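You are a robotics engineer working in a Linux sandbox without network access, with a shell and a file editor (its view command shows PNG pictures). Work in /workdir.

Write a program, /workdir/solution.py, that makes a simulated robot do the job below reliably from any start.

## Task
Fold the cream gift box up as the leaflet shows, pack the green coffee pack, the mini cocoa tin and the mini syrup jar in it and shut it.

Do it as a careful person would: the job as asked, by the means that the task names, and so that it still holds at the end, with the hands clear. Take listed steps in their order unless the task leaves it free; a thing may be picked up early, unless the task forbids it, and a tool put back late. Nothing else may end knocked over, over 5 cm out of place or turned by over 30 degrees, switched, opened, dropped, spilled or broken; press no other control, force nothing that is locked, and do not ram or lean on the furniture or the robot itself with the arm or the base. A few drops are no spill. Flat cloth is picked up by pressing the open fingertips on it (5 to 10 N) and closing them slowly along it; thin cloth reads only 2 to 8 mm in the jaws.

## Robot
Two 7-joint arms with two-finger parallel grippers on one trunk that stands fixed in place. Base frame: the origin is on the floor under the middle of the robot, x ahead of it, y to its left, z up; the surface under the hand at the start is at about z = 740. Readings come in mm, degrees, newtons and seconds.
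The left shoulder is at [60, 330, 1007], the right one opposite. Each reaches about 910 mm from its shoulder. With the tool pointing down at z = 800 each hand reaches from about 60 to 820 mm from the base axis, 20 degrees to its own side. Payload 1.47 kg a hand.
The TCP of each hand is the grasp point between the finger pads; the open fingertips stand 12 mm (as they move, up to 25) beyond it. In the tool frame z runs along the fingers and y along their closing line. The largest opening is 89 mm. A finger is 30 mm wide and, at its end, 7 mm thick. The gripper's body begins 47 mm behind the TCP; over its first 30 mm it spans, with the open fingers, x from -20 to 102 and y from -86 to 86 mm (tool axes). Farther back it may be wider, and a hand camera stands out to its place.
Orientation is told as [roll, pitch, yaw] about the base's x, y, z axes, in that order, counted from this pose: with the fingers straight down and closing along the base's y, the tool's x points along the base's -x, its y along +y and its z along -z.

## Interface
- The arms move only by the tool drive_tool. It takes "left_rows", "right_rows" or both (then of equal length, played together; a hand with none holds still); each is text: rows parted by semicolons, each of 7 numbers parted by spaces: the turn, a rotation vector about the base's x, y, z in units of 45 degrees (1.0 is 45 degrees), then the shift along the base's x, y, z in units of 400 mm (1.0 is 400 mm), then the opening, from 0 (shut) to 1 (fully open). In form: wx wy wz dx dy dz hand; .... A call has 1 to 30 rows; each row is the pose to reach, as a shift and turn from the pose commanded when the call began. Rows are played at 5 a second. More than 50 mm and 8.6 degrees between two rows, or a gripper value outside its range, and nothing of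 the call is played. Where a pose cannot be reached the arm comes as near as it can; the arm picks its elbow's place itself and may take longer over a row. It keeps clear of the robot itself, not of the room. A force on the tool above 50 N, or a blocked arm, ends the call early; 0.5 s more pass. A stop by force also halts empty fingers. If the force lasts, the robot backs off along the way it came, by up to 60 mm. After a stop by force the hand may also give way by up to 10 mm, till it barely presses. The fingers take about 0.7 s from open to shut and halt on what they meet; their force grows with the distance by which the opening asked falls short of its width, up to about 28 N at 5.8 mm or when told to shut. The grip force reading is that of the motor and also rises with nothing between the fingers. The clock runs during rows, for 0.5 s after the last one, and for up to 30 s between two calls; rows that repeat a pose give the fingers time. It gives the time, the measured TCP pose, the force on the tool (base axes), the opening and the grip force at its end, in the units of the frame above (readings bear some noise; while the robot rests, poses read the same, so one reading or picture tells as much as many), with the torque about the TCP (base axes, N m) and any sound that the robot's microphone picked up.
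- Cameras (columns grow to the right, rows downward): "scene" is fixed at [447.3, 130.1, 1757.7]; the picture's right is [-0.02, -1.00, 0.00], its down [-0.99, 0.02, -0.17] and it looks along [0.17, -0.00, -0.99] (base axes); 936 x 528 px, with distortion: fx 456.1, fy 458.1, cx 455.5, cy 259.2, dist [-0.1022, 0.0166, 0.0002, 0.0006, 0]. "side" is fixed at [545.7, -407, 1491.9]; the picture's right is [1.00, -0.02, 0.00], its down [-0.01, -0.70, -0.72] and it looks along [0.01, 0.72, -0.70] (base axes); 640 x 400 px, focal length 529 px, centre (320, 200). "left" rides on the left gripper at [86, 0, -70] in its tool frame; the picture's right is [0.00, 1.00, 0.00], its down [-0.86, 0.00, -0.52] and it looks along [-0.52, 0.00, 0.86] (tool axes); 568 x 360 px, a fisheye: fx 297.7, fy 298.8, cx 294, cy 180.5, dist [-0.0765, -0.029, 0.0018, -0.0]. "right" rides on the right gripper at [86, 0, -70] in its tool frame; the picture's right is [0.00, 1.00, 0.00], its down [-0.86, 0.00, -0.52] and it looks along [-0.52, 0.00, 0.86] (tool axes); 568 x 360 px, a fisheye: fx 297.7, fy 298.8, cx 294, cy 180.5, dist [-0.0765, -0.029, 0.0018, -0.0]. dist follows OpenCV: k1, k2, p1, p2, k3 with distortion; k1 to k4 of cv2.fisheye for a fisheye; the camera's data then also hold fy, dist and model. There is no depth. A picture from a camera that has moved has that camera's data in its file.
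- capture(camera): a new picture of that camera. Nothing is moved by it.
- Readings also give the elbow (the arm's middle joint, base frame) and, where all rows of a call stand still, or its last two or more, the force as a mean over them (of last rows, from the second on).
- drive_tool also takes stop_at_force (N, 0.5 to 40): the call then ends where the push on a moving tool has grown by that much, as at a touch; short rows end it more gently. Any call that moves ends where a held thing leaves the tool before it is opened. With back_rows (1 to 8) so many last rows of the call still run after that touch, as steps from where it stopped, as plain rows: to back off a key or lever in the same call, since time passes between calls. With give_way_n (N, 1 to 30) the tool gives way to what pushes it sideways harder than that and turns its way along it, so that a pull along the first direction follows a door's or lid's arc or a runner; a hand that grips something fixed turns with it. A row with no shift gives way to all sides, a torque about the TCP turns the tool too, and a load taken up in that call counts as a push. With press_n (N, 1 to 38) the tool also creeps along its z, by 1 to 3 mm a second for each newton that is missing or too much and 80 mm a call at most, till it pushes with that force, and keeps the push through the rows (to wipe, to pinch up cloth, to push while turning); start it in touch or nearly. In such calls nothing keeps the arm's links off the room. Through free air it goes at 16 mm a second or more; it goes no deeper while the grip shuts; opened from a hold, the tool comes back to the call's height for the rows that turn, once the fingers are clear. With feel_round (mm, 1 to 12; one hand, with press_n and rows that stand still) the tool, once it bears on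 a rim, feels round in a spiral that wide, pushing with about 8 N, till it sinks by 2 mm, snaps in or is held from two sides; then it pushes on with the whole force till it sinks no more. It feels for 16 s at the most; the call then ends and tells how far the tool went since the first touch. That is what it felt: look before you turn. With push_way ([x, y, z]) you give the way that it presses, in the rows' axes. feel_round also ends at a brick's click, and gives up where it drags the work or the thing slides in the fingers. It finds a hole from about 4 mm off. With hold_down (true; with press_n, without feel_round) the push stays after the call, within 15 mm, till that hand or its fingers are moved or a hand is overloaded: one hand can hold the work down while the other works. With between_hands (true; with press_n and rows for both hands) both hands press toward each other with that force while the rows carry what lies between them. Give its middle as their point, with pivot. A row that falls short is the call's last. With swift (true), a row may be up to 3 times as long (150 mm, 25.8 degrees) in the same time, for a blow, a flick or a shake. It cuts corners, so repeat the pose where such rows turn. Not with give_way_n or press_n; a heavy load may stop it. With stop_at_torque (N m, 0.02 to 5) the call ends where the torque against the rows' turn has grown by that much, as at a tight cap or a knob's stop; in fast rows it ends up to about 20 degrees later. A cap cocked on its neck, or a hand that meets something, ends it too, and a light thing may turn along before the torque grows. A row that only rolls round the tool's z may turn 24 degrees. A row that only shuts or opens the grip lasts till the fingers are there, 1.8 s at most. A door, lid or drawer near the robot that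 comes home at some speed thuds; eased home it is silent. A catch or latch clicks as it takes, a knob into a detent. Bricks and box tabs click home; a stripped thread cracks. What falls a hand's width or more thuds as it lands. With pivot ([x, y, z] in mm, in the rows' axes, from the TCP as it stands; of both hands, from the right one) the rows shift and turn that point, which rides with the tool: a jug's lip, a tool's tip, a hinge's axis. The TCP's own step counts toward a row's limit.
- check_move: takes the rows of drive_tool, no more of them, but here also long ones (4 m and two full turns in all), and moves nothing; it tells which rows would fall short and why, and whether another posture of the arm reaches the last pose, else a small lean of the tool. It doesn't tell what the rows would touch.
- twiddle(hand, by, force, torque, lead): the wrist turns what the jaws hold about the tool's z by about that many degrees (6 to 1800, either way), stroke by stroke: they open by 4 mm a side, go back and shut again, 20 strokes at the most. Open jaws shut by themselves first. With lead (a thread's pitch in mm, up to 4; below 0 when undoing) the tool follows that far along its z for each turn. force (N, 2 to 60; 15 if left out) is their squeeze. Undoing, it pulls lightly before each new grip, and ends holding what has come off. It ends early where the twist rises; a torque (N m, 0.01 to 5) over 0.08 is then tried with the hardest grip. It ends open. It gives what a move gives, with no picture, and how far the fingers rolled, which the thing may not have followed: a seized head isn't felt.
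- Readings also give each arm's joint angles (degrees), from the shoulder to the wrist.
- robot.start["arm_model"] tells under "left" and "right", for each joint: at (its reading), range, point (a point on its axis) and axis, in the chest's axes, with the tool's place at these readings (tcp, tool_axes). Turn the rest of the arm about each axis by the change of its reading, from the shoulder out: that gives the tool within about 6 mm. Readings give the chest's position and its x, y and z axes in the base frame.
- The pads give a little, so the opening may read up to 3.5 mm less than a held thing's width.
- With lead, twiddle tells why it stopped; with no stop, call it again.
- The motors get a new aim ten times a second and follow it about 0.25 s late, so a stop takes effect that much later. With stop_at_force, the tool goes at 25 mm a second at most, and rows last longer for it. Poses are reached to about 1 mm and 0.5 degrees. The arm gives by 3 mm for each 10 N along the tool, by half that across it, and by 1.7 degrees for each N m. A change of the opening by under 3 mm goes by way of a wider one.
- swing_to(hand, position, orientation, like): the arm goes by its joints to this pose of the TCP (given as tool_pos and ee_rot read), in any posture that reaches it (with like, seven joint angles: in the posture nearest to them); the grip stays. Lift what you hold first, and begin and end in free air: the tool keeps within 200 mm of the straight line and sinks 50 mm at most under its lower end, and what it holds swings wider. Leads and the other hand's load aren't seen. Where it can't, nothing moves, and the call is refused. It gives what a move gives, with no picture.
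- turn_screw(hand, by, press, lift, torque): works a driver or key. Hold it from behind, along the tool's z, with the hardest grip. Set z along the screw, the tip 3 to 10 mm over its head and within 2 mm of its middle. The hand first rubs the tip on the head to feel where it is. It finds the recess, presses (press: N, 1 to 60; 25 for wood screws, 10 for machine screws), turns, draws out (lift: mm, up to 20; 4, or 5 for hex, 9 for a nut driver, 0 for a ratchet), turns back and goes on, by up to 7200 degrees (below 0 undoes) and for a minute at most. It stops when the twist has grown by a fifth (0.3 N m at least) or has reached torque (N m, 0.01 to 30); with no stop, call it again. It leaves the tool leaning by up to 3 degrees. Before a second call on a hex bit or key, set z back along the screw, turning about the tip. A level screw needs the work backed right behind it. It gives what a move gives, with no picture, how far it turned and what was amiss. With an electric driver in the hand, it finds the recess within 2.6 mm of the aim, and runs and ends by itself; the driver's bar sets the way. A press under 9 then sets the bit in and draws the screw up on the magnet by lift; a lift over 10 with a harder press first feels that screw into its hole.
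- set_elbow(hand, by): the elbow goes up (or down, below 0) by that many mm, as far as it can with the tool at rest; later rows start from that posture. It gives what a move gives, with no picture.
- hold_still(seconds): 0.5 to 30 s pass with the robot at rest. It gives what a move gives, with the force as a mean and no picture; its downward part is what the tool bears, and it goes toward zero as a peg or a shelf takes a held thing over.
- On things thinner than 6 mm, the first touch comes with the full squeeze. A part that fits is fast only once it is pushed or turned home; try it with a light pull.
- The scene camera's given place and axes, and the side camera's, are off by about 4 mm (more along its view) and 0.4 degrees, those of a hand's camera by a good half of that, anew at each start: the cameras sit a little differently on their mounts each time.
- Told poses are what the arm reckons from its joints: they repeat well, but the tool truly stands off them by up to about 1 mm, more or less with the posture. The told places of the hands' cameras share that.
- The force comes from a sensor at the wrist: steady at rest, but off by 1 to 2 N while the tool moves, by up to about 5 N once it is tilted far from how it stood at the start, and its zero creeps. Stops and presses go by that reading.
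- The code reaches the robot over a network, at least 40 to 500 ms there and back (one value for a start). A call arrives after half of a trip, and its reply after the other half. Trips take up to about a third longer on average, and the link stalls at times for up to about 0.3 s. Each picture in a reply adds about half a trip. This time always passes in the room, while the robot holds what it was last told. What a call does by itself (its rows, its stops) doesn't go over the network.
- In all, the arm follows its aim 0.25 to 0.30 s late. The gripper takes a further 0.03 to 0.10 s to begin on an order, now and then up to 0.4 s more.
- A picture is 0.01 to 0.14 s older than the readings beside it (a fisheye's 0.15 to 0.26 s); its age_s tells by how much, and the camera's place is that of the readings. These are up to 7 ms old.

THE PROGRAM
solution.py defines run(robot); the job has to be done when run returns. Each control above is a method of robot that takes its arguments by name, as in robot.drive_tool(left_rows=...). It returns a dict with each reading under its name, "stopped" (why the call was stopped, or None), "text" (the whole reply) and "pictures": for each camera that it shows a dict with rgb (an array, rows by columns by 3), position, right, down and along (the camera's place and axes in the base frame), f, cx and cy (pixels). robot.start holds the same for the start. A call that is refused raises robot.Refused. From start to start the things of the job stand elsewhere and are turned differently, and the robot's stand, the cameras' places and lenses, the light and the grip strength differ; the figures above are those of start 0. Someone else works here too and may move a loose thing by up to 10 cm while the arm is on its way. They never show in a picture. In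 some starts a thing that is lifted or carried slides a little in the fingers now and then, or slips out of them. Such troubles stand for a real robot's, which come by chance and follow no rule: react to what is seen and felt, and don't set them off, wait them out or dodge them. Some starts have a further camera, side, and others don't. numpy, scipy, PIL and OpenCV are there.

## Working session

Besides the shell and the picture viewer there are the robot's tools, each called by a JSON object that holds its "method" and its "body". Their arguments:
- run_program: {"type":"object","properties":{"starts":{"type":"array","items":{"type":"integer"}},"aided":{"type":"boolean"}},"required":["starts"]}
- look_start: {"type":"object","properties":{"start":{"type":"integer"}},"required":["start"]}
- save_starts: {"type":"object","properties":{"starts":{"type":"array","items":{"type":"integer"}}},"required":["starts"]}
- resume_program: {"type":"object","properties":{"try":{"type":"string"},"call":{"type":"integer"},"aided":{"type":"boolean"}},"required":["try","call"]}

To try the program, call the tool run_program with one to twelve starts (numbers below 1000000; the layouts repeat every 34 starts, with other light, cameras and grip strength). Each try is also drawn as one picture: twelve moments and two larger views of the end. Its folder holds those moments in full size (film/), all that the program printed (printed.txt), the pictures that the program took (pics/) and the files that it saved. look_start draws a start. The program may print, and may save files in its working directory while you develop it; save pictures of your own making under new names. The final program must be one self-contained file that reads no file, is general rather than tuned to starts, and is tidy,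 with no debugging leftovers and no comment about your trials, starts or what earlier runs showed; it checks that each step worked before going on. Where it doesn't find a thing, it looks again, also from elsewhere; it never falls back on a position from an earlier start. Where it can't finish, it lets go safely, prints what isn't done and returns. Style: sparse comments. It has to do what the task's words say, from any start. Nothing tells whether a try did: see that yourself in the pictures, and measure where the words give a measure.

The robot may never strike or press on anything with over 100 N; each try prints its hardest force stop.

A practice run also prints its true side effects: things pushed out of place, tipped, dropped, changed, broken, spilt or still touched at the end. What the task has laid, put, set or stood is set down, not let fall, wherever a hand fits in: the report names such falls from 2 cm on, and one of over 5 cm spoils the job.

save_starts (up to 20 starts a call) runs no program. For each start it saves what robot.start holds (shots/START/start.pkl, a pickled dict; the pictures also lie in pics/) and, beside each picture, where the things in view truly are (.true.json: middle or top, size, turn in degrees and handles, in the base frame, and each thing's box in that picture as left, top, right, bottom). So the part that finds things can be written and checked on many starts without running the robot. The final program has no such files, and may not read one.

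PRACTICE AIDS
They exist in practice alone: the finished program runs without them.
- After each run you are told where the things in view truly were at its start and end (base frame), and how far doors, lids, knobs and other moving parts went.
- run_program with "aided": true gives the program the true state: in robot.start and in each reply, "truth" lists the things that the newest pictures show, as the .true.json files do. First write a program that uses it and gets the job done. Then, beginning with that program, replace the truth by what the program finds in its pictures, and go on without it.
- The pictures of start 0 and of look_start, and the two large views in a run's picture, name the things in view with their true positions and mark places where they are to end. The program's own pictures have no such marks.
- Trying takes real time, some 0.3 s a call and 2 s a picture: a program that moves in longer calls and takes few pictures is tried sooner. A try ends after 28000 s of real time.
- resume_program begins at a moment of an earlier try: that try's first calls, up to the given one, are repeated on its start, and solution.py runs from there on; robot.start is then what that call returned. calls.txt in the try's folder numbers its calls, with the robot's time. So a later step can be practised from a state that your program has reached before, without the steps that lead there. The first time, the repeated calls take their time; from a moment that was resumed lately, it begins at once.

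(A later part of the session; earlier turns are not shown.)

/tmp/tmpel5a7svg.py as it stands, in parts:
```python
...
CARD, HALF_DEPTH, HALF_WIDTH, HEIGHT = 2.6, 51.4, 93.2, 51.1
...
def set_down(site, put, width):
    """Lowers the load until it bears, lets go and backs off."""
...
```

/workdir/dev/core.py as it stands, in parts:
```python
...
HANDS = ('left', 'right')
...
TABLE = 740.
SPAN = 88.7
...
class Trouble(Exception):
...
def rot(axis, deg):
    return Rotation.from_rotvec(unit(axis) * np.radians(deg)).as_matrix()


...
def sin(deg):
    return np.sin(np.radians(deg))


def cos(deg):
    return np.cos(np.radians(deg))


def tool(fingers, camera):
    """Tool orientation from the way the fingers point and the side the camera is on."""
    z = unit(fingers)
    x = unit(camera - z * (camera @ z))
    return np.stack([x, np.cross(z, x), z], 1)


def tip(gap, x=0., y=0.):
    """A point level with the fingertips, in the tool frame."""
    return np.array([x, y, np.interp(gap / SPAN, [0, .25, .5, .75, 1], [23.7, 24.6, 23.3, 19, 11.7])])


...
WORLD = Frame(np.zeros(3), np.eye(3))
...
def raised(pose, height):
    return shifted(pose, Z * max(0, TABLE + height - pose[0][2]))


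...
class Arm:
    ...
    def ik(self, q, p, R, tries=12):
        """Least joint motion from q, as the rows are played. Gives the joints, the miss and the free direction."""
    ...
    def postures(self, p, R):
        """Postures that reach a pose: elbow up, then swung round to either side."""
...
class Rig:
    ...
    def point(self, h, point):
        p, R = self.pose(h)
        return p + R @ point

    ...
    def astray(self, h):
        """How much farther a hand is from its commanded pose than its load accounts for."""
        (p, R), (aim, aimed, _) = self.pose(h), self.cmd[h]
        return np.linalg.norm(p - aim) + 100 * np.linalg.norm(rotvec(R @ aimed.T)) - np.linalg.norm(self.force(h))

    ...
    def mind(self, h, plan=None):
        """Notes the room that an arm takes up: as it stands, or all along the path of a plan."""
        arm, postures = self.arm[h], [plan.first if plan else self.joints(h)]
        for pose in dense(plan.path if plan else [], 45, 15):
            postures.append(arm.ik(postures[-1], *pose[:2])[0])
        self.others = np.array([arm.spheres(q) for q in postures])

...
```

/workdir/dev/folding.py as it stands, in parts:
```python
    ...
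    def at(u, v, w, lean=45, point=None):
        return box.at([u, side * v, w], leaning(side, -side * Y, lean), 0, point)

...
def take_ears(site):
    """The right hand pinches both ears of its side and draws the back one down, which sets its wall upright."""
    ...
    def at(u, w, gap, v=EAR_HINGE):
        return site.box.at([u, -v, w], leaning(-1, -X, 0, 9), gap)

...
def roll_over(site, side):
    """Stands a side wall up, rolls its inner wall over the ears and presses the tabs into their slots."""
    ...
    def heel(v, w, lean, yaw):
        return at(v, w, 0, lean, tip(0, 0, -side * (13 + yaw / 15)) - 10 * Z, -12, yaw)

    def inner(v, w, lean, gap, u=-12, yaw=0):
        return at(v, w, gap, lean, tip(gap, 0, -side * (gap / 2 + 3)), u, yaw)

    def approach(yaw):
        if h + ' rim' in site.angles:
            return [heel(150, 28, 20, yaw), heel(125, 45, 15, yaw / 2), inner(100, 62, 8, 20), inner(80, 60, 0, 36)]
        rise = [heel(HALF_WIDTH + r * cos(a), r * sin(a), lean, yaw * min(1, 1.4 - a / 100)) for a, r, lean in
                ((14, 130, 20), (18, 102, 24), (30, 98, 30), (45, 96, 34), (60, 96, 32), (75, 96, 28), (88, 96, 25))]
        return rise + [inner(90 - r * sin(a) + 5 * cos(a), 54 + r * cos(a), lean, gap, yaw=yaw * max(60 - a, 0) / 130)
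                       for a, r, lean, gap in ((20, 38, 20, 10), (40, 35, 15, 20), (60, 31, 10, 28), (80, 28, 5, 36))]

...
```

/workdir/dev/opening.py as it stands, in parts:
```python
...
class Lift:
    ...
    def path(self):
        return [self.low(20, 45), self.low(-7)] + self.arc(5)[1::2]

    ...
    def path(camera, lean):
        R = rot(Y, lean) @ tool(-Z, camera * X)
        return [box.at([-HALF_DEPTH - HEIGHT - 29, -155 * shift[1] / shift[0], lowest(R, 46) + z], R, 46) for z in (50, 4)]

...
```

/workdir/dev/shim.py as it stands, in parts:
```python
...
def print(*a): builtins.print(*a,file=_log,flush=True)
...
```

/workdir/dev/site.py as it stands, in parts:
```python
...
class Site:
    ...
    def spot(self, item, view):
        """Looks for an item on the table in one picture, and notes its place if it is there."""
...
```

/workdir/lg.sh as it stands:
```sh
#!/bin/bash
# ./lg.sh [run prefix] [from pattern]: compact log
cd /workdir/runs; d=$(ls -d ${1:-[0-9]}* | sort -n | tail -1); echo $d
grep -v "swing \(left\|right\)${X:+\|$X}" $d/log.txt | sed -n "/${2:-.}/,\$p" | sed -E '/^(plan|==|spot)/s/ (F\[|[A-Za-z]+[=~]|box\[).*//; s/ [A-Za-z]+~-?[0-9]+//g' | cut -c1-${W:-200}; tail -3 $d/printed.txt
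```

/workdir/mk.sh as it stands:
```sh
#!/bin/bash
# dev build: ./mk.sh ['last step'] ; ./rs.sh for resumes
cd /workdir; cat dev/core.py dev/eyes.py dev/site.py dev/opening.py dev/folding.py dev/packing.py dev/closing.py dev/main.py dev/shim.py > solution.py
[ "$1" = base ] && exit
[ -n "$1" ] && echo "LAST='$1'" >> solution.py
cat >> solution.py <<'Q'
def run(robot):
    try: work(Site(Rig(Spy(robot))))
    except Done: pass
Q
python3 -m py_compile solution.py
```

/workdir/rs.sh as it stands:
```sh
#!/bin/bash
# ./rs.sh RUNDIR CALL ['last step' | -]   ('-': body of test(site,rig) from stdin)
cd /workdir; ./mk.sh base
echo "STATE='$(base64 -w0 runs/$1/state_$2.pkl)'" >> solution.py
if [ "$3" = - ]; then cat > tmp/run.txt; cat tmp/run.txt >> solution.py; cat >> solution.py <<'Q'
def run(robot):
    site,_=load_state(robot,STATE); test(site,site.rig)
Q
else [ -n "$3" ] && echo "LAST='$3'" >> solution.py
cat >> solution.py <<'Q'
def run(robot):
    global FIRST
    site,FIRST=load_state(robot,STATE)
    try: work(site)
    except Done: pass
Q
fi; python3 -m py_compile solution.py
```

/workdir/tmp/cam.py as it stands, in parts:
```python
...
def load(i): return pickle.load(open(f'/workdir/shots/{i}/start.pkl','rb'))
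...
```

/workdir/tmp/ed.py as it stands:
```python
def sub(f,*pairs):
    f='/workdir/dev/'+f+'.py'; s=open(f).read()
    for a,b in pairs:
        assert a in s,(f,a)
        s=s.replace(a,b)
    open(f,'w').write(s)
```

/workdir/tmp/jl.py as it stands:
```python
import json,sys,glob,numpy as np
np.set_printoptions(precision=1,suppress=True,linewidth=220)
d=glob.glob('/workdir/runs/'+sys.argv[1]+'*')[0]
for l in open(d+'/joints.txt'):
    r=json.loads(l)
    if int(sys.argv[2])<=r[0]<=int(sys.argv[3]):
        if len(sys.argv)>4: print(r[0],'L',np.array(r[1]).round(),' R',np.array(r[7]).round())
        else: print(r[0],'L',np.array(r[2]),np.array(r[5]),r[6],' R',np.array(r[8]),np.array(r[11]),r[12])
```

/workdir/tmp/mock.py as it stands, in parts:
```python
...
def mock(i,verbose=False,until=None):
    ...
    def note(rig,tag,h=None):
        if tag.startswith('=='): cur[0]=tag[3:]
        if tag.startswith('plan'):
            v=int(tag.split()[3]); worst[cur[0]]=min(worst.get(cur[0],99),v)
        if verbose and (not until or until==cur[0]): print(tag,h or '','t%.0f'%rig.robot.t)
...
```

```bash
cd /workdir; python3 - <<'Q'
import sys; sys.path.insert(0,'tmp')
from ed import sub
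sub('opening',("for y in range(110, 240, 15)]","for y in (105, 120, 135)]"))
Q
export OMP_NUM_THREADS=1; python3 tmp/mock.py 0 5 6 11 18 20 22 26 31 33 2>&1 | cut -c1-230
cat > tmp/t.py <<'Q'
import sys; sys.path.insert(0,'/workdir/tmp')
from mock import *
site,_=mock(22,False,'turn in the right ears'); rig=site.rig
S.take_ears(site)
paths=[]
def enter(h,*p,**k): paths.extend(p); raise KeyError
rig.enter=enter
try: S.roll_over(site,1)
except KeyError: pass
arm=rig.arm['left']; rig.mind('right')
for p in paths:
    for q in [arm.postures(*raised(p[0],180)[:2])[k] for k in (0,6,7)]:
        out=[]
        for pose in p:
            q=arm.ik(q,*pose[:2],tries=40)[0]; out.append(q)
        out=np.array(out); print(out[:,6].round().astype(int),'J6',out[:,5].min().round(),'J3',out[0,2].round())
Q
python3 tmp/t.py
```

```text
 0 home [467. -39.] t502 cpu10 low {'lock the left wall': 11, 'lock the right wall': 7} []
 5 home [448. -35.] t529 cpu12 low {'turn in the right ears': 3, 'lock the left wall': 8, 'lock the right wall': 3} []
 6 home [415.  18.] t147 cpu10 low {'turn in the left ears': -7} ['FAIL turn in the left ears: the left arm has no room for its next move']
11 home [463. -38.] t523 cpu12 low {'raise the back wall': 5, 'lock the left wall': 11, 'lock the right wall': 7} ['relay coffee pack']
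18 home [463. -36.] t492 cpu9 low {'lock the right wall': 8} []
20 home [466.  86.] t504 cpu13 low {'turn in the right ears': 11} ['relay syrup jar']
22 home [475. -42.] t221 cpu6 low {'turn in the right ears': 7, 'lock the left wall': 0} ['FAIL lock the left wall: the left arm has no room for its next move']
26 home [466. -40.] t502 cpu11 low {'lock the left wall': 10, 'lock the right wall': 6} []
31 home [434.  -1.] t547 cpu15 low {'turn in the left ears': 10, 'turn in the right ears': 2, 'lock the right wall': 11, 'pack the cocoa tin': 6, 'shut the lid': 2} ['relay coffee pack']
33 home [466.  18.] t524 cpu12 low {'turn in the right ears': 10, 'shut the lid': 2} []
[145 140 135 134 142 155 166 183 196 207 217 224 224 224 224] J6 21.0 J3 -0.0
[149 144 137 136 144 157 168 186 200 213 222 230 230 231 232] J6 19.0 J3 21.0
[155 151 142 140 147 160 173 190 206 218 227 234 235 237 238] J6 15.0 J3 41.0
[-190 -196 -201 -203 -198 -189 -181 -169 -160 -152 -143 -135 -136 -135 -135] J6 21.0 J3 1.0
[-187 -192 -199 -201 -197 -187 -179 -166 -155 -146 -137 -130 -129 -128 -127] J6 18.0 J3 22.0
[-181 -185 -194 -198 -194 -184 -174 -161 -149 -141 -132 -125 -124 -122 -121] J6 14.0 J3 43.0
[-165 -171 -176 -179 -178 -173 -168 -162 -156 -152 -143 -135 -135 -135 -134] J6 20.0 J3 1.0
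[-162 -168 -174 -178 -177 -171 -166 -158 -151 -146 -136 -129 -128 -127 -126] J6 18.0 J3 23.0
[-156 -161 -170 -175 -174 -168 -161 -153 -145 -139 -131 -124 -123 -121 -120] J6 14.0 J3 44.0
```

```bash
cd /workdir; python3 - <<'Q'
import sys; sys.path.insert(0,'tmp')
from ed import sub
sub('folding',("""    def heel(v, w, lean, yaw):
        return at(v, w, 0, lean, tip(0, 0, -side * (13 + yaw / 15)) - 10 * Z, -12, yaw)
""","""    def heel(v, w, lean, yaw):
        return at(v, w, 0, lean, tip(0, 15 * sin(yaw), -side * 14 * cos(yaw)) - 10 * Z, -12, yaw)
"""),
("""    def approach(yaw):
        if h + ' rim' in site.angles:
            return [heel(150, 28, 20, yaw), heel(125, 45, 15, yaw / 2), inner(100, 62, 8, 20), inner(80, 60, 0, 36)]
        rise = [heel(HALF_WIDTH + r * cos(a), r * sin(a), lean, yaw * min(1, 1.4 - a / 100)) for a, r, lean in
                ((14, 130, 20), (18, 102, 24), (30, 98, 30), (45, 96, 34), (60, 96, 32), (75, 96, 28), (88, 96, 25))]
        return rise + [inner(90 - r * sin(a) + 5 * cos(a), 54 + r * cos(a), lean, gap, yaw=yaw * max(60 - a, 0) / 130)
                       for a, r, lean, gap in ((20, 38, 20, 10), (40, 35, 15, 20), (60, 31, 10, 28), (80, 28, 5, 36))]
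""","""    def approach():
        if h + ' rim' in site.angles:
            return [heel(150, 28, 20, 50), heel(125, 45, 15, 30), inner(100, 62, 8, 20), inner(80, 60, 0, 36)]
        rise = [heel(HALF_WIDTH + r * cos(a), r * sin(a), lean, min(70, 98 - .7 * a)) for a, r, lean in
                ((14, 130, 20), (18, 102, 24), (30, 98, 30), (45, 96, 34), (60, 96, 32), (75, 96, 28), (88, 96, 25))]
        return rise + [inner(90 - r * sin(a) + 5 * cos(a), 54 + r * cos(a), lean, gap, yaw=max(30 - a / 2, 0))
                       for a, r, lean, gap in ((20, 38, 20, 10), (40, 35, 15, 20), (60, 31, 10, 28), (80, 28, 5, 36))]
"""),
("rig.enter(h, *[approach(yaw) + down for yaw in (0, 25, 50)], later=","rig.enter(h, approach() + down, later="))
Q
export OMP_NUM_THREADS=1; python3 tmp/mock.py 0 5 11 18 22 26 4 9 2>&1 | cut -c1-230; THR=12 python3 tmp/mock.py v 6 'turn in the left ears' | cut -c1-200; ls runs/056_start44/*.pkl;  ./rs.sh 056_start44 136 'lock the right wall'
```

```text
 0 home [467. -39.] t490 cpu9 low {'lock the right wall': 11} []
 5 home [448. -35.] t520 cpu12 low {'turn in the right ears': 3} []
11 home [463. -38.] t517 cpu11 low {'raise the back wall': 5} ['relay coffee pack']
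18 home [463. -36.] t486 cpu8 low {} []
22 home [475. -42.] t510 cpu10 low {'turn in the right ears': 7} []
26 home [466. -40.] t493 cpu10 low {} []
 4 home [465.  63.] t482 cpu13 low {'pack the cocoa tin': 4} []
 9 home [519.  18.] t467 cpu7 low {} []
== turn in the left ears  t147
LOW left -7.184933669474873 0 1
 now [ -7. -42.  10. 143.   7.  79. -91.] (np.float64(114.26867664125245), 'wall3') (np.float64(114.26867664125245), 'wall3') up 114 wall3 @0/1
 first [510. 210. 822.] other [-67. -30. 112. 137.  46.  41. 101.]
   [ -18.    5.   14.  126.   51.   63. -123.] 52 solid1 @0/1 | -12 lim7 @13/56
   [   2.    5.   -6.  126.   52.   65. -124.] 52 solid1 @0/1 | -7 lim7 @13/56
   [  21.    6.  -26.  126.   54.   66. -125.] 52 solid1 @0/1 | -3 lim7 @14/56
   [  40.    8.  -46.  126.   56.   68. -127.] 40 sing @0/1 | 2 lim7 @14/56
   [  58.   12.  -65.  125.   60.   73. -129.] 23 sing @0/1 | -5 sing @47/56
   [  69.   25.  -81.  124.   68.   83. -133.] 45 sing @0/1 | -6 sing @53/56
   [ -37.    6.   34.  127.   49.   62. -122.] 52 solid1 @0/1 | -22 lim7 @13/56
   [ -56.    9.   54.  127.   46.   59. -120.] 29 sing @0/1 | -78 wall3 @12/56
   [ -73.   15.   73.  128.   39.   55. -115.] 15 wall3 @0/1 | -76 wall3 @12/56
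   [ -81.   28.   83.  129.   24.   49. -105.] -43 wall4 @0/1 | -95 wall4 @43/56
   [-83.  41.  88. 130.   5.  45. -91.] -103 wall4 @0/1 | -144 wall4 @43/56
plan 0 least -7 left t147
 6 home [415.  18.] t147 cpu10 low {'turn in the left ears': -7} ['FAIL turn in the left ears: the left arm has no room for its next move']
runs/056_start44/state_0.pkl
runs/056_start44/state_10.pkl
runs/056_start44/state_114.pkl
runs/056_start44/state_136.pkl
runs/056_start44/state_182.pkl
runs/056_start44/state_219.pkl
runs/056_start44/state_273.pkl
runs/056_start44/state_54.pkl
runs/056_start44/state_97.pkl
```

{"method": "resume_program", "body": {"try": "056_start44", "call": 136, "aided": true}}

```text
start 44: the program ran to its end; ended at 357 s after 82 calls; force stops 0; side effects: none; picture: runs/063_start44/film.png
truly, at the start (base frame, mm): cream gift box middle [538.0, 111.0, 741.0], turned -101.0 degrees; green coffee pack middle [530.0, 480.0, 756.0], turned -97.0 degrees; cream gift box inside top [541.0, 110.0, 743.0], turned -101.0 degrees; mini cocoa tin middle [765.0, 465.0, 758.0], turned -54.0 degrees; mini syrup jar middle [472.0, 405.0, 760.0], turned 14.0 degrees; cream gift box right front ear middle [441.0, 16.0, 741.0], turned to -0.0 degrees (shut 90.0, open 0.0); cream gift box front wall middle [462.0, 126.0, 741.0], turned to 0.0 degrees (shut 90.0, open 0.0); cream gift box right outer wall middle [514.0, -6.0, 741.0], turned to -0.0 degrees (shut 90.0, open 0.0); cream gift box right wall top middle [508.0, -34.0, 741.0], turned to -0.0 degrees (shut 90.0, open 0.0); cream gift box right inner wall middle [503.0, -61.0, 741.0], turned to 0.0 degrees (shut 90.0, open 0.0); cream gift box left inner wall middle [572.0, 283.0, 741.0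], turned to 0.0 degrees (shut 90.0, open 0.0); cream gift box left front ear middle [486.0, 236.0, 741.0], turned to -0.0 degrees (shut 90.0, open 0.0); cream gift box left wall top middle [567.0, 256.0, 741.0], turned to -0.0 degrees (shut 90.0, open 0.0); cream gift box right back ear middle [589.0, -14.0, 741.0], turned to 0.0 degrees (shut 90.0, open 0.0); cream gift box left outer wall middle [561.0, 228.0, 741.0], turned to -0.0 degrees (shut 90.0, open 0.0); cream gift box back wall middle [613.0, 96.0, 741.0], turned to -0.0 degrees (shut 90.0, open 0.0)
truly, at the end (base frame, mm): cream gift box middle [472.0, 17.0, 741.0], turned -90.0 degrees; green coffee pack middle [530.0, 480.0, 756.0], turned -97.0 degrees; cream gift box inside top [476.0, 17.0, 743.0], turned -90.0 degrees; mini cocoa tin middle [765.0, 465.0, 758.0], turned -54.0 degrees; mini syrup jar middle [472.0, 405.0, 760.0], turned 14.0 degrees; cream gift box left wall top middle [473.0, 107.0, 792.0], turned to 92.6 degrees (shut 90.0, open 0.0); cream gift box left front ear middle [441.0, 107.0, 768.0], turned to 89.4 degrees (shut 90.0, open 0.0); cream gift box left lid wing middle [533.0, 117.0, 843.0], turned to 0.7 degrees (shut 90.0, open 0.0); cream gift box left inner wall middle [473.0, 103.0, 767.0], turned to 86.5 degrees (shut 90.0, open 0.0); cream gift box left outer wall middle [473.0, 110.0, 767.0], turned to 89.4 degrees (shut 90.0, open 0.0); cream gift box left back ear middle [504.0, 107.0, 767.0], turned to 89.4 degrees (shut 90.0, open 0.0); cream gift box front wall middle [418.0, 17.0, 767.0], turned to 84.7 degrees (shut 90.0, open 0.0); cream gift box lid middle [533.0, 17.0, 842.0], turned to 0.0 degrees (shut 90.0, open 0.0); cream gift box tuck flap middle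 [539.0, 16.0, 914.0], turned to -0.3 degrees (shut 90.0, open 0.0); cream gift box back wall middle [526.0, 17.0, 767.0], turned to 84.9 degrees (shut 90.0, open 0.0); cream gift box right wall top middle [472.0, -73.0, 792.0], turned to 92.9 degrees (shut 90.0, open 0.0)
truly, parts that move: cream gift box right front ear turns from 90 (shut) to 0 (open) degrees: -0 at the start, -0 to 156.6 on the way, 89.4 at the end; cream gift box front wall turns from 90 (shut) to 0 (open) degrees: 0 at the start, 0 to 91.8 on the way, 84.7 at the end; cream gift box right outer wall turns from 90 (shut) to 0 (open) degrees: -0 at the start, -0 to 90.5 on the way, 89.4 at the end; cream gift box right wall top turns from 90 (shut) to 0 (open) degrees: -0 at the start, -0 to 94.5 on the way, 92.9 at the end; cream gift box right inner wall turns from 90 (shut) to 0 (open) degrees: 0 at the start, 0 to 107.9 on the way, 86.3 at the end; cream gift box left inner wall turns from 90 (shut) to 0 (open) degrees: 0 at the start, 0 to 106 on the way, 86.5 at the end; cream gift box left front ear turns from 90 (shut) to 0 (open) degrees: -0 at the start, -0 to 153.9 on the way, 89.4 at the end; cream gift box left wall top turns from 90 (shut) to 0 (open) degrees: -0 at the start, -0 to 97.2 on the way, 92.6 at the end
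```

```bash
cd /workdir; X='spot\|locate' W=210 ./lg.sh 063
```

```text
063_start44
== lock the left wall c136 t241
plan 0 least 45 R c138 t241
take pair of ears R c142 t251 F[ 0.4 -0.1 -0.6] gap3.0/19.7 F=89 Lfe=84 Lbe=74 Lo=36 Rfe=91 Rbe=91 Ro=36 box[473, 16, 742] 0 t0
ears R c153 t262 F[-0.5  1.   6.3] gap3.0/19.8 F=91 Lfe=84 Lbe=74 Lo=26 Rfe=90 Rbe=90 Ro=26 box[472, 16, 741] 0 t0
gauge back 87 (77/2) c155 t262 F=91 Lfe=84 Lbe=74 Lo=26 Rfe=90 Rbe=90 Ro=26 box[472, 16, 741] 0 t0
gauge front 90 (81/1) c161 t266 F=90 B=86 Lfe=83 Rfe=90 Rbe=90 Ro=26 box[472, 16, 742] 0 t0
plan 0 least 23 swing L c161 t266
down L c166 t283 F[ 0.7 -0.9  1.4] gap36.5/0.6 Lfe=89 Lbe=90 Lo=89 Lt=97 Li=57 Rfe=90 Rbe=90 Ro=27 box[472, 15, 741] 0 t0
squeezed L c168 t287 F[ 0.5 -0.8  0. ] gap9.1/13.6 Lfe=90 Lbe=90 Lo=90 Lt=75 Li=106 Rfe=89 Rbe=89 Ro=26 box[472, 17, 742] 0 t0
   ! call 170  {'heard': 'click'}
drawn L c172 t292 F[ 2.  -2.2  8. ] gap9.5/11.0 Lfe=90 Lbe=89 Lo=90 Lt=82 Li=99 Rfe=89 Rbe=89 Ro=26 box[472, 17, 741] 0 t0
resync 7.9 L c173 t294 F[ 0.3  0.3 -0.2] gap15.6/0.0 Lfe=89 Lbe=89 Lo=90 Lt=82 Li=97 Rfe=89 Rbe=89 Ro=26 box[472, 17, 742] 0 t0
resync 8.0 L c174 t295 F[ 0.4  0.1 -0.5] gap29.6/0.1 Lfe=89 Lbe=89 Lo=90 Lt=82 Li=97 Rfe=89 Rbe=89 Ro=26 box[472, 17, 742] 0 t0
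let go L c175 t296 F[ 0.4 -0.1 -0.5] gap0.0/19.2 Lfe=89 Lbe=89 Lo=90 Lt=82 Li=97 Rfe=89 Rbe=89 Ro=26 box[472, 17, 742] 0 t0
rim at 55.6 L c183 t303 F[ 0.9 -0.2 17.5] gap0.0/16.5 Lfe=90 Lbe=90 Lo=90 Lt=94 Li=85 Rfe=90 Rbe=90 Ro=26 box[472, 17, 741] 0 t0
== lock the right wall c184 t305
plan 0 least 24 L c186 t305
take side wall L c189 t311 F[ 0.1 -1.7 -0.4] gap9.5/22.7 Lfe=89 Lbe=89 Lo=90 Lt=94 Li=86 Rfe=90 Rbe=90 Ro=26 box[472, 17, 742] 0 t0
plan 0 least 27 R c194 t314
down R c197 t326 F[0.4 1.4 0.8] gap36.5/0.8 Lfe=89 Lbe=89 Lo=90 Lt=94 Li=86 Rfe=90 Rbe=90 Ro=88 Rt=94 Ri=56 box[473, 17, 741] 0 t0
squeezed R c199 t330 F[-1.2 -1.1  2.7] gap9.5/14.5 Lfe=89 Lbe=89 Lo=90 Lt=94 Li=86 Rfe=90 Rbe=90 Ro=90 Rt=73 Ri=107 box[473, 16, 741] 0 t0
   ! call 201  {'heard': 'click'}
drawn R c202 t334 F[0.9 1.8 8.2] gap9.5/9.7 Lfe=89 Lbe=89 Lo=90 Lt=94 Li=86 Rfe=89 Rbe=89 Ro=90 Rt=82 Ri=99 box[473, 16, 741] 0 t0
resync 6.0 R c203 t336 F[ 0.3  0.4 -0.7] gap15.6/0.1 Lfe=89 Lbe=89 Lo=90 Lt=94 Li=86 Rfe=89 Rbe=89 Ro=89 Rt=82 Ri=97 box[473, 16, 741] 0 t0
resync 6.4 R c204 t337 F[ 0.4  0.2 -0.9] gap29.6/0.1 Lfe=89 Lbe=89 Lo=90 Lt=94 Li=86 Rfe=89 Rbe=89 Ro=89 Rt=82 Ri=97 box[473, 16, 741] 0 t0
let go R c205 t338 F[ 0.4  0.3 -0.7] gap0.0/19.0 Lfe=89 Lbe=89 Lo=90 Lt=94 Li=86 Rfe=89 Rbe=89 Ro=89 Rt=82 Ri=97 box[473, 16, 741] 0 t0
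rim at 55.8 R c212 t345 F[ 0.8  0.  17.5] gap0.0/17.3 Lfe=89 Lbe=89 Lo=90 Lt=94 Li=86 Rfe=90 Rbe=90 Ro=90 Rt=93 Ri=86 box[473, 16, 741] 0 t0
plan 0 least 61 swing R c215 t349
```

```bash
cd /workdir; python3 tmp/jl.py 063_start44 168 184; grep -c resync runs/056_start44/log.txt; grep resync runs/056_start44/log.txt | cut -c1-90
```

```text
168 L [462.8 107.8 781.7] [ 0.5 -0.8  0. ] 9.1  R [469.1 -73.  771.4] [-0.6  2.4  5.3] 3.0
169 L [463.  107.6 781.5] [-3.5  2.  10.3] 9.1  R [469.1 -73.1 771.4] [-0.2  2.4  5.1] 3.0
170 L [463.7 107.4 779.7] [-5.   1.6 16. ] 9.5  R [469.1 -73.3 771.4] [0.  2.1 6.1] 3.0
171 L [464.3 107.6 775.3] [ 0.  -0.8 13. ] 9.5  R [469.2 -73.3 771.4] [-0.2  2.2  5.9] 3.0
172 L [464.3 107.6 775.1] [ 2.  -2.2  8. ] 9.5  R [469.2 -73.3 771.4] [0.5 2.5 5.4] 3.0
173 L [464.1 107.6 775.2] [ 0.3  0.3 -0.2] 15.6  R [469.2 -73.7 771.3] [0.1 2.2 5.6] 3.0
174 L [459.3 108.8 823.8] [ 0.4  0.1 -0.5] 29.6  R [469.2 -73.8 771.3] [-0.1  2.3  5.4] 3.0
175 L [459.3 108.8 823.8] [ 0.4 -0.1 -0.5] 0.0  R [469.2 -73.8 771.3] [0.  2.4 5.4] 3.0
176 L [464.2 105.7 824.2] [ 0.1  0.  -0.5] 0.0  R [469.2 -73.9 771.3] [-0.1  2.   5.5] 3.0
177 L [463.7 105.7 821.5] [ 0.1  0.1 -0.1] 0.0  R [469.2 -73.9 771.3] [0.4 2.2 5.4] 3.0
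178 L [464.  105.8 820.5] [0.7 0.  2.2] 0.0  R [469.2 -73.9 771.3] [-0.2  2.   6.1] 3.0
179 L [464.1 105.4 820.3] [-0.8  0.6  5.8] 0.0  R [469.2 -73.9 771.3] [-0.4  1.6  6.2] 3.0
180 L [463.8 104.3 819.5] [-2.7  0.4 12.7] 0.0  R [469.2 -73.9 771.3] [1.  2.5 4.8] 3.0
181 L [463.8 104.5 819.1] [-1.1  0.8 15. ] 0.0  R [469.2 -73.9 771.3] [0.8 2.5 5.2] 3.0
182 L [463.9 104.5 819.1] [-2.9  1.9 19.4] 0.0  R [469.2 -73.9 771.3] [-0.2  2.1  4.8] 3.0
183 L [463.7 105.  819.1] [ 0.9 -0.2 17.5] 0.0  R [469.2 -73.9 771.3] [-0.5  2.1  5.6] 3.0
184 L [463.7 106.2 864. ] [ 0.1 -0.1 -0.7] 0.0  R [469.3 -74.  771.3] [0.1 2.1 4.7] 3.0
6
resync 5.1 L c173 t294 F[ 0.3  0.2 -0.2] gap15.6/0.1 F~90 B~86 Lfe=89 Lbe=89 Lo=90 Lt=82 L
resync 4.7 L c174 t296 F[ 0.5  0.  -0.6] gap29.6/0.1 F~90 B~86 Lfe=89 Lbe=89 Lo=90 Lt=82 L
resync 4.1 R c189 t313 F[0.8 1.6 1.6] gap30.0/0.0 F~90 B~86 Lfe=89 Lbe=89 Lo=90 Lt=95 Li=8
resync 5.4 R c190 t314 F[ 0.1  0.6 -0.6] gap30.0/0.0 F=85 B~86 Lfe=89 Lbe=89 Lo=90 Lt=95 L
resync 6.4 R c205 t339 F[ 0.4  0.5 -0.6] gap15.6/0.1 F~85 B~86 Lfe=89 Lbe=89 Lo=90 Lt=94 L
resync 6.6 R c206 t341 F[ 0.5  0.2 -0.7] gap29.6/0.0 F~85 B~86 Lfe=89 Lbe=89 Lo=90 Lt=94 L
```

```bash
cd /workdir; X='spot\|locate' W=150 ./lg.sh 054_start9 'pack the' | grep -B8 -A4 'least -500'; grep -h '! call' runs/05[0-4]*/log.txt | grep -v click | cut -c1-200 | sort | uniq -c | sort -rn | head; grep -h '! call' runs/04*/log.txt | grep -v click | sed -E 's/call [0-9]+//; s/[0-9]+/N/g' | cut -c1-200 | sort | uniq -c | sort -rn | head -12
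```

```text
054_start9
== pack the coffee pack c222 t398
plan 3 least 37 swing L c223 t398
take coffee pack L c230 t413 F[-0.3 -0.1  2.4] gap73.6/27.8 B=85 Lfe=89 Lbe=89 Lo=89 Lt=86 Li=93 Rt=83 box[521, 15, 741] 0 t0
down at -2.0 L c244 t431 F[-2.1  0.6  7.2] gap73.9/27.7 F=83 B=85 Lfe=89 Lbe=89 Lo=89 Lt=86 Li=93 Ri=96 box[521, 15, 741] 0 t0
plan 0 least -500 L c247 t434
Trouble in the step "pack the coffee pack": the left arm has no room for its next move
plan 0 least 81 L c248 t437
== pack the coffee pack c249 t439
plan 0 least 20 swing L c250 t439
      1    ! call 39 stopped in row 1 (right hand): the force on the tool passed its limit at 50 N (the reading {}
      1    ! call 370 stopped in row 3 (right hand): the held thing left the tool; the commanded pose is now the {}
      1    ! call 230 stopped in row 11 (right hand): the held thing left the tool; the commanded pose is now th {}
      1    ! call 212 stopped in row 5 (right hand): the force on the tool passed its limit at 68 N (the reading {}
      1    ! call 211 stopped in row 2 (right hand): the force on the tool passed its limit at 52 N (the reading {}
      1    ! call 209 stopped in row 2 (right hand): the force on the tool passed its limit at 57 N (the reading {}
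      1    ! call 207 stopped (left hand): the force on the tool passed its limit at 59 N (the readings are from {}
      1    ! call 196 stopped in row 11 (right hand): the held thing left the tool; the commanded pose is now th {}
      2    !   {'the right forearm leant on something, up to N N': ''}
      1    !  stopped in row N (right hand): the arm was blocked (hand on something outside); the comman {}
      1    !  stopped in row N (right hand): the arm was blocked (forearm on the robot's body); the comm {'the right forearm leant on something, up to N N': ''}
      1    !  stopped (left hand): the arm was blocked (arm near the other arm); the commanded pose is n {}
      1    !   {'right hand out of reach, approached as far as the arm can': 'row N (row N: the arm would meet the other arm; short by N.N mm and N.N degrees)'}
```

```bash
cd /workdir; python3 tmp/jl.py 054_start9 240 251;  python3 tmp/jl.py 054_start9 244 249 j; python3 tmp/jl.py 054_start1 35 44; grep -h -B3 -A6 'out of reach' runs/04*/log.txt | cut -c1-220
```

```text
240 L [518.3 272.1 775.9] [ 0.  -0.1  0.1] 73.6  R [ 330.  -380.2 1023.9] [-0.3 -0.3 -0.1] 39.9
241 L [518.1 272.2 773. ] [-0.3 -0.2  0. ] 73.6  R [ 329.9 -380.2 1023.9] [ 0.1 -0.3 -0.2] 39.9
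242 L [518.1 272.1 770.8] [-0.3  0.   0.1] 73.6  R [ 329.9 -380.2 1023.9] [-0.2 -0.4 -0.1] 39.9
243 L [518.3 272.1 770.5] [-0.4 -0.2  2.1] 73.6  R [ 329.9 -380.2 1023.9] [-0.1 -0.4 -0.1] 39.9
244 L [518.5 272.  770.3] [-2.1  0.6  7.2] 73.9  R [ 329.8 -380.2 1023.9] [-0.1 -0.4 -0.2] 39.9
245 L [518.3 271.9 770.3] [-0.3  0.   0.4] 81.5  R [ 330.  -380.2 1023.9] [-0.1 -0.1 -0.2] 39.9
246 L [513.7 247.7 853.8] [ 0.1 -0.8  0.1] 81.5  R [ 330.1 -380.2 1023.9] [ 0.  -0.4 -0.1] 39.9
248 L [510.1 228.8 921.6] [-0.1  0.   0.2] 81.5  R [ 330.  -380.1 1023.9] [-0.2 -0.3 -0.2] 39.9
249 L [ 329.5  300.  1023.3] [ 0.1 -0.1  0.3] 40.3  R [ 330.  -379.9 1023.8] [ 0.  -0.5 -0.1] 39.9
251 L [ 330.   299.9 1093.5] [-0.4 -0.2  0.4] 40.3  R [ 329.8 -380.  1023.9] [-0.1 -0.5  0.2] 39.9
244 L [  3.  20.   9. 128. -33.  38. -61.]  R [ 76. -79. -43. 137. -46. 111. 136.]
245 L [  3.  20.   9. 128. -33.  38. -61.]  R [ 76. -79. -43. 137. -46. 111. 136.]
246 L [  3.   9.  13. 126. -24.  49. -67.]  R [ 76. -79. -43. 137. -46. 111. 136.]
248 L [  5.   3.  15. 121. -19.  60. -70.]  R [ 76. -79. -43. 137. -46. 111. 136.]
249 L [  3. -42.   2. 143.   2.  79. -85.]  R [ 76. -79. -43. 137. -46. 111. 136.]
35 L [478.9 228.5 766. ] [0.1 0.  0. ] 25.6  R [568.4 117.5 770.6] [-0.1  1.5 27.4] 0.0
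36 L [479.8 228.4 766. ] [-1.5  0.   0.3] 25.6  R [568.4 117.5 770.6] [ 0.   1.7 27.2] 0.0
37 L [480.  228.2 766. ] [-3.7  1.6  1.2] 25.6  R [568.4 117.5 770.6] [ 0.   1.4 27.4] 0.0
38 L [480.2 228.2 766. ] [-6.1  2.2  2.5] 25.6  R [568.4 117.5 770.6] [ 0.1  1.6 27.2] 0.0
39 L [482.4 227.8 765.4] [ 0.   0.  -0.1] 25.6  R [569.4 117.4 771.1] [0.8 1.1 1.5] 0.0
40 L [482.7 228.4 836.1] [ 0.2 -0.1  0. ] 25.6  R [569.  117.2 771. ] [0.6 0.5 2. ] 0.0
41 L [482.7 228.5 835.8] [0.1 0.1 0. ] 25.6  R [551.6  80.2 827.7] [ 0.  -0.2 -0.7] 0.0
42 L [482.5 228.4 921. ] [ 0.3 -0.2  0.2] 25.6  R [551.7  80.7 827.3] [ 0.   0.1 -0.4] 0.0
43 L [ 329.8  300.2 1023.6] [0.1 0.1 0.1] 25.6  R [551.6  80.6 827.3] [ 0.2  0.  -0.3] 0.0
44 L [ 329.8  300.2 1023.7] [ 0.2 -0.1  0. ] 39.6  R [551.7  80.6 827.4] [ 0.1  0.3 -0.3] 0.0
   enter left 0 18
stop c3 t503 F[-1.1 -0.4  0.7] gap0.0 F~83 B=84 tuck=56 Lfe~89 Lbe=89 Lo=89 Lt=88 Li=91 Lw=93 Rt=88 Ri=92 Rw=95 box[468, -15, 741] 0 t0
   enter right 0 9
   ! call 4  {'right hand out of reach, approached as far as the arm can': 'row 2 (row 2: the arm would meet the other arm; short by 12.0 mm and 0.0 degrees)'}
   ! call 5 stopped (left hand): the arm was blocked (arm near the other arm); the commanded pose is n {}
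   swing right [ 69. -18. -41. 124.  -8.  76. 123.] [ 136.  -25.  -68.  135.  -86.   69. -150.] 505.8
```

```bash
cd /workdir
python3 - <<'Q'
import sys; sys.path.insert(0,'tmp')
from ed import sub
sub('core',("""            self.cmd.update({h: r[-1] for h, r in part.items()})
            short = any(self.astray(h) > 20 for h in part)
            for hand in HANDS:
                if stopped and hand in part or self.astray(hand) > 4:
                    note(self, 'resync %.1f' % self.astray(hand), hand)
                    self.cmd[hand] = (*self.pose(hand), self.cmd[hand][2])
""","""            for h, r in part.items():
                moved = np.linalg.norm(r[-1][0] - self.cmd[h][0]) > 5
                self.cmd[h] = r[-1]
                if moved and self.astray(h) > 20:
                    stopped = stopped or 'the %s hand fell short' % h
                if stopped or moved and self.astray(h) > 4:
                    note(self, 'resync %.1f' % self.astray(h), h)
                    self.cmd[h] = (*self.pose(h), r[-1][2])
"""),
("""            if stopped or short:
                raise Trouble('a move was stopped: ' + (stopped or 'the hand fell short'))""","""            if stopped:
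                raise Trouble('a move was stopped: ' + stopped)"""))
sub('site',("""        paths = [[WORLD.at([*point[:2], TABLE + height] + .3 * height * side, tool(-Z, side), SPAN)] for side in sides]
""","""        above = np.array([min(point[0], 700), point[1], TABLE + height])
        paths = [[WORLD.at(above + .3 * height * side, tool(-Z, side), SPAN)] for side in sides]
"""))
sub('packing',("""            set_down(site, put, width)
            continue
""","""            item.frame = spot.sub([0, 0, 0], rot(Z, 90 * (width != item.size[1])))
            set_down(site, put, width)
            continue
"""))
Q
grep -n "play(" dev/*.py | grep -v shim; export OMP_NUM_THREADS=1; THR=12 python3 tmp/mock.py v 12 | cut -c1-200 | head -30; python3 - <<'Q'
import pickle
L=pickle.load(open('/workdir/tmp/layouts.pkl','rb'))
import numpy as np
for i in (2,5,6,11,12,13,21): print(i,{k:np.round(v).tolist() for k,v in L[i].items()})
Q
```

```text
dev/core.py:237:    def play(self, paths, step=45., turn=8., touch=None):
dev/core.py:271:                return self.play({h: r[max(done - 2, 0):] for h, r in rows.items()}, step, turn, touch)
dev/core.py:297:        return self.play({h: path}, **options)
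== find the box  t0
plan 0 least 54 swing right t0
plan 0 least 55 swing left t8
plan 0 least 55 left t15
== raise the front wall  t21
LOW right -500 0 1
 now [  6. -42. -12. 142.  -8.  79.  88.] (np.float64(115.96471031124429), 'lim4') (np.float64(115.96471031124429), 'lim4') up 116 lim4 @0/1
 first [739.  75. 810.] other [11. 38.  9. 58. -6. 84. 19.]
LOW right -500 0 1
 now [  6. -42. -12. 142.  -8.  79.  88.] (np.float64(115.96471031124429), 'lim4') (np.float64(115.96471031124429), 'lim4') up 116 lim4 @0/1
 first [739.  75. 810.] other [11. 38.  9. 58. -6. 84. 19.]
LOW right -500 0 1
 now [  6. -42. -12. 142.  -8.  79.  88.] (np.float64(115.96471031124429), 'lim4') (np.float64(115.96471031124429), 'lim4') up 116 lim4 @0/1
 first [739.  75. 810.] other [11. 38.  9. 58. -6. 84. 19.]
LOW right -500 0 1
 now [  6. -42. -12. 142.  -8.  79.  88.] (np.float64(115.96471031124429), 'lim4') (np.float64(115.96471031124429), 'lim4') up 116 lim4 @0/1
 first [739.  75. 810.] other [11. 38.  9. 58. -6. 84. 19.]
LOW left -500 0 1
 now [11. 38.  9. 58. -6. 84. 19.] (np.float64(131.39123131077406), 'wall3') (np.float64(131.39123131077406), 'wall3') up 131 wall3 @0/1
 first [739.  75. 810.] other [  6. -42. -12. 142.  -8.  79.  88.]
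LOW left -500 0 1
 now [11. 38.  9. 58. -6. 84. 19.] (np.float64(131.39123131077406), 'wall3') (np.float64(131.39123131077406), 'wall3') up 131 wall3 @0/1
 first [739.  75. 810.] other [  6. -42. -12. 142.  -8.  79.  88.]
LOW left -500 0 1
 now [11. 38.  9. 58. -6. 84. 19.] (np.float64(131.39123131077406), 'wall3') (np.float64(131.39123131077406), 'wall3') up 131 wall3 @0/1
 first [739.  75. 810.] other [  6. -42. -12. 142.  -8.  79.  88.]
LOW left -500 0 1
 now [11. 38.  9. 58. -6. 84. 19.] (np.float64(131.39123131077406), 'wall3') (np.float64(131.39123131077406), 'wall3') up 131 wall3 @0/1
 first [739.  75. 810.] other [  6. -42. -12. 142.  -8.  79.  88.]
LOW left 9.25623781942025 2 4
2 {'edges': [423.0, -172.0, 483.0], 'leaflet': [880.0, 133.0, 2.0], 'box': [682.0, 93.0, -170.0], 'items': [[768.0, 401.0, 38.0], [674.0, 330.0, 238.0], [594.0, 329.0, 104.0]]}
5 {'edges': [273.0, -170.0, 485.0], 'leaflet': [736.0, 244.0, -3.0], 'box': [494.0, -12.0, -58.0], 'items': [[422.0, 346.0, -57.0], [347.0, 435.0, 149.0], [350.0, 246.0, 65.0]]}
6 {'edges': [220.0, -117.0, 539.0], 'leaflet': [632.0, 176.0, -7.0], 'box': [467.0, 122.0, -177.0], 'items': [[413.0, 376.0, 3.0], [433.0, 497.0, 179.0], [545.0, 472.0, 200.0]]}
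11 {'edges': [318.0, -173.0, 491.0], 'leaflet': [729.0, 120.0, 4.0], 'box': [490.0, 14.0, -128.0], 'items': [[601.0, 379.0, 95.0], [376.0, 337.0, 88.0], [477.0, 388.0, 208.0]]}
12 {'edges': [373.0, -115.0, 531.0], 'leaflet': [825.0, 268.0, -9.0], 'box': [653.0, 137.0, 165.0], 'items': [[706.0, 441.0, -15.0], [465.0, 423.0, 71.0], [430.0, 334.0, -90.0]]}
13 {'edges': [419.0, -170.0, 488.0], 'leaflet': [841.0, 78.0, 6.0], 'box': [594.0, 99.0, -155.0], 'items': [[654.0, 330.0, 40.0], [713.0, 419.0, -86.0], [550.0, 344.0, 79.0]]}
21 {'edges': [420.0, -124.0, 537.0], 'leaflet': [890.0, 210.0, 6.0], 'box': [601.0, 145.0, 118.0], 'items': [[780.0, 438.0, -4.0], [660.0, 414.0, 267.0], [725.0, 319.0, 149.0]]}
```

```bash
cd /workdir; python3 - <<'Q'
import sys; sys.path.insert(0,'tmp')
from ed import sub
sub('core',("""(*self.pose(h), r[-1][2])
""","""(*self.pose(h), min(self.gap(h), SPAN) if stopped and h not in self.held else r[-1][2])
"""))
Q
export OMP_NUM_THREADS=1; THR=19 python3 tmp/mock.py v 12 | cut -c1-140 | sed -n '/^plan 2 least 9/,$p' | sed -E 's/np.float64//g' | awk '/^   \[/{n++; if(n>11||n%3!=1) next} /^LOW/{n=0} {print}' | head -70
```

```text
plan 2 least 9 left t21
LOW left -0.4873370234330423 1 3
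 now [ 42.  25. -23. 118.  22.  20. 168.] ((20.774070129689363), 'lim7') ((20.774070129689363), 'lim7') up -0 lim7 @2/3
 first [ 330.  300. 1024.] other [  6. -42. -12. 142.  -8.  79.  88.]
   [  6. -42.   0. 143.   0.  79.   6.] 61 wall3 @0/1 | 61 wall3 @0/1
   [ 62. -56. -36. 141. -30.  90.  40.] -123 wall4 @0/1 | -123 wall4 @0/1
   [-13. -43.  14. 143.  10.  80.  -4.] 115 lim4 @0/1 | 115 lim4 @0/1
   [-66. -68.  42. 139.  39. 100. -40.] 21 mast @0/1 | 21 mast @0/1
LOW right -500 0 1
 now [  6. -42. -12. 142.  -8.  79.  88.] ((115.96471031124429), 'lim4') ((115.96471031124429), 'lim4') up 116 lim4 @0/1
 first [579.  73. 810.] other [ 42.  25. -23. 118.  22.  20. 168.]
   [43. 40. -8. 68.  6. 72. 54.] -19 apart(11, 10) @0/1 | -500 reach @6/16
   [ 71.  57. -65.  65.  50.  84.  35.] -19 apart(11, 10) @0/1 | -500 reach @6/16
   [30. 40. 12. 68. -8. 72. 61.] -19 apart(11, 10) @0/1 | -500 reach @6/16
   [  3.  59.  68.  65. -53.  85.  80.] -19 apart(11, 10) @0/1 | -500 reach @6/16
LOW right -500 0 1
 now [  6. -42. -12. 142.  -8.  79.  88.] ((115.96471031124429), 'lim4') ((115.96471031124429), 'lim4') up 116 lim4 @0/1
 first [579.  73. 810.] other [ 42.  25. -23. 118.  22.  20. 168.]
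   [  26.   41.   19.   68.  -12.   72. -117.] -19 apart(11, 10) @0/1 | -500 reach @6/16
   [  62.   46.  -40.   67.   29.   76. -137.] -19 apart(11, 10) @0/1 | -500 reach @6/16
   [  15.   46.   38.   67.  -27.   75. -110.] -19 apart(11, 10) @0/1 | -500 reach @6/16
   [  1.  73.  91.  64. -75.  98. -95.] -19 apart(11, 10) @0/1 | -500 reach @6/16
LOW right -500 0 1
 now [  6. -42. -12. 142.  -8.  79.  88.] ((115.96471031124429), 'lim4') ((115.96471031124429), 'lim4') up 116 lim4 @0/1
 first [579.  73. 810.] other [ 42.  25. -23. 118.  22.  20. 168.]
   [43. 40. -8. 68.  6. 72. 54.] -19 apart(11, 10) @0/1 | -500 reach @15/16
   [ 71.  57. -65.  65.  50.  84.  35.] -19 apart(11, 10) @0/1 | -500 reach @15/16
   [30. 40. 12. 68. -8. 72. 61.] -19 apart(11, 10) @0/1 | -500 reach @15/16
   [  3.  59.  68.  65. -53.  85.  80.] -19 apart(11, 10) @0/1 | -500 reach @15/16
LOW right -500 0 1
 now [  6. -42. -12. 142.  -8.  79.  88.] ((115.96471031124429), 'lim4') ((115.96471031124429), 'lim4') up 116 lim4 @0/1
 first [579.  73. 810.] other [ 42.  25. -23. 118.  22.  20. 168.]
   [  26.   41.   19.   68.  -12.   72. -117.] -19 apart(11, 10) @0/1 | -500 reach @15/16
   [  62.   46.  -40.   67.   29.   76. -137.] -19 apart(11, 10) @0/1 | -500 reach @15/16
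   [  15.   46.   38.   67.  -27.   75. -110.] -19 apart(11, 10) @0/1 | -500 reach @15/16
   [  1.  73.  91.  64. -75.  98. -95.] -19 apart(11, 10) @0/1 | -500 reach @15/16
LOW left -0.4873370234330423 0 1
 now [ 42.  25. -23. 118.  22.  20. 168.] ((20.774070129689363), 'lim7') ((20.774070129689363), 'lim7') up -0 lim7 @2/3
 first [597. 142. 810.] other [  6. -42. -12. 142.  -8.  79.  88.]
   [20. 21. -0. 97. -1. 62.  1.] 119 sing @0/1 | 76 leaflet @7/16
   [ 65.  34. -58.  96.  30.  67. -19.] 82 sing @0/1 | 76 leaflet @7/16
   [ 3. 22. 20. 97. -9. 62.  6.] 95 sing @0/1 | 76 leaflet @7/16
   [-34.  45.  73.  94. -45.  75.  28.] 12 wall4 @0/1 | 6 wall4 @11/16
LOW left -4.188329802547003 0 1
 now [ 42.  25. -23. 118.  22.  20. 168.] ((20.774070129689363), 'lim7') ((20.774070129689363), 'lim7') up -0 lim7 @2/3
 first [597. 142. 810.] other [  6. -42. -12. 142.  -8.  79.  88.]
   [  -1.   23.   25.   97.  -11.   62. -172.] 9 lim7 @0/1 | 11 lim7 @0/16
   [ 49.  25. -35.  97.  15.  63. 171.] 13 lim7 @0/1 | 0 lim7 @7/16
   [ -17.   28.   44.   96.  -22.   65. -166.] 28 lim7 @0/1 | 32 lim7 @7/16
   [ -37.   63.   90.   92.  -64.   89. -144.] -18 wall4 @0/1 | -33 wall4 @11/16
LOW left -0.4873370234330423 0 1
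 now [ 42.  25. -23. 118.  22.  20. 168.] ((20.774070129689363), 'lim7') ((20.774070129689363), 'lim7') up -0 lim7 @2/3
 first [597. 142. 810.] other [  6. -42. -12. 142.  -8.  79.  88.]
   [20. 21. -0. 97. -1. 62.  1.] 119 sing @0/1 | 95 leaflet @15/16
   [ 65.  34. -58.  96.  30.  67. -19.] 82 sing @0/1 | 90 sing @0/16
   [ 3. 22. 20. 97. -9. 62.  6.] 95 sing @0/1 | 95 leaflet @15/16
   [-34.  45.  73.  94. -45.  75.  28.] 12 wall4 @0/1 | 2 wall4 @5/16
LOW left 0.19514394468771457 0 1
 now [ 42.  25. -23. 118.  22.  20. 168.] ((20.774070129689363), 'lim7') ((20.774070129689363), 'lim7') up -0 lim7 @2/3
 first [597. 142. 810.] other [  6. -42. -12. 142.  -8.  79.  88.]
   [  -1.   23.   25.   97.  -11.   62. -172.] 9 lim7 @0/1 | 11 lim7 @0/16
   [ 49.  25. -35.  97.  15.  63. 171.] 13 lim7 @0/1 | 5 lim7 @15/16
   [ -17.   28.   44.   96.  -22.   65. -166.] 28 lim7 @0/1 | 33 lim7 @0/16
   [ -37.   63.   90.   92.  -64.   89. -144.] -18 wall4 @0/1 | -33 wall4 @11/16
12 home [493. 134.] t34 cpu9 low {'raise the front wall': 9} ['FAIL raise the front wall: neither hand can get at the front wall']
```

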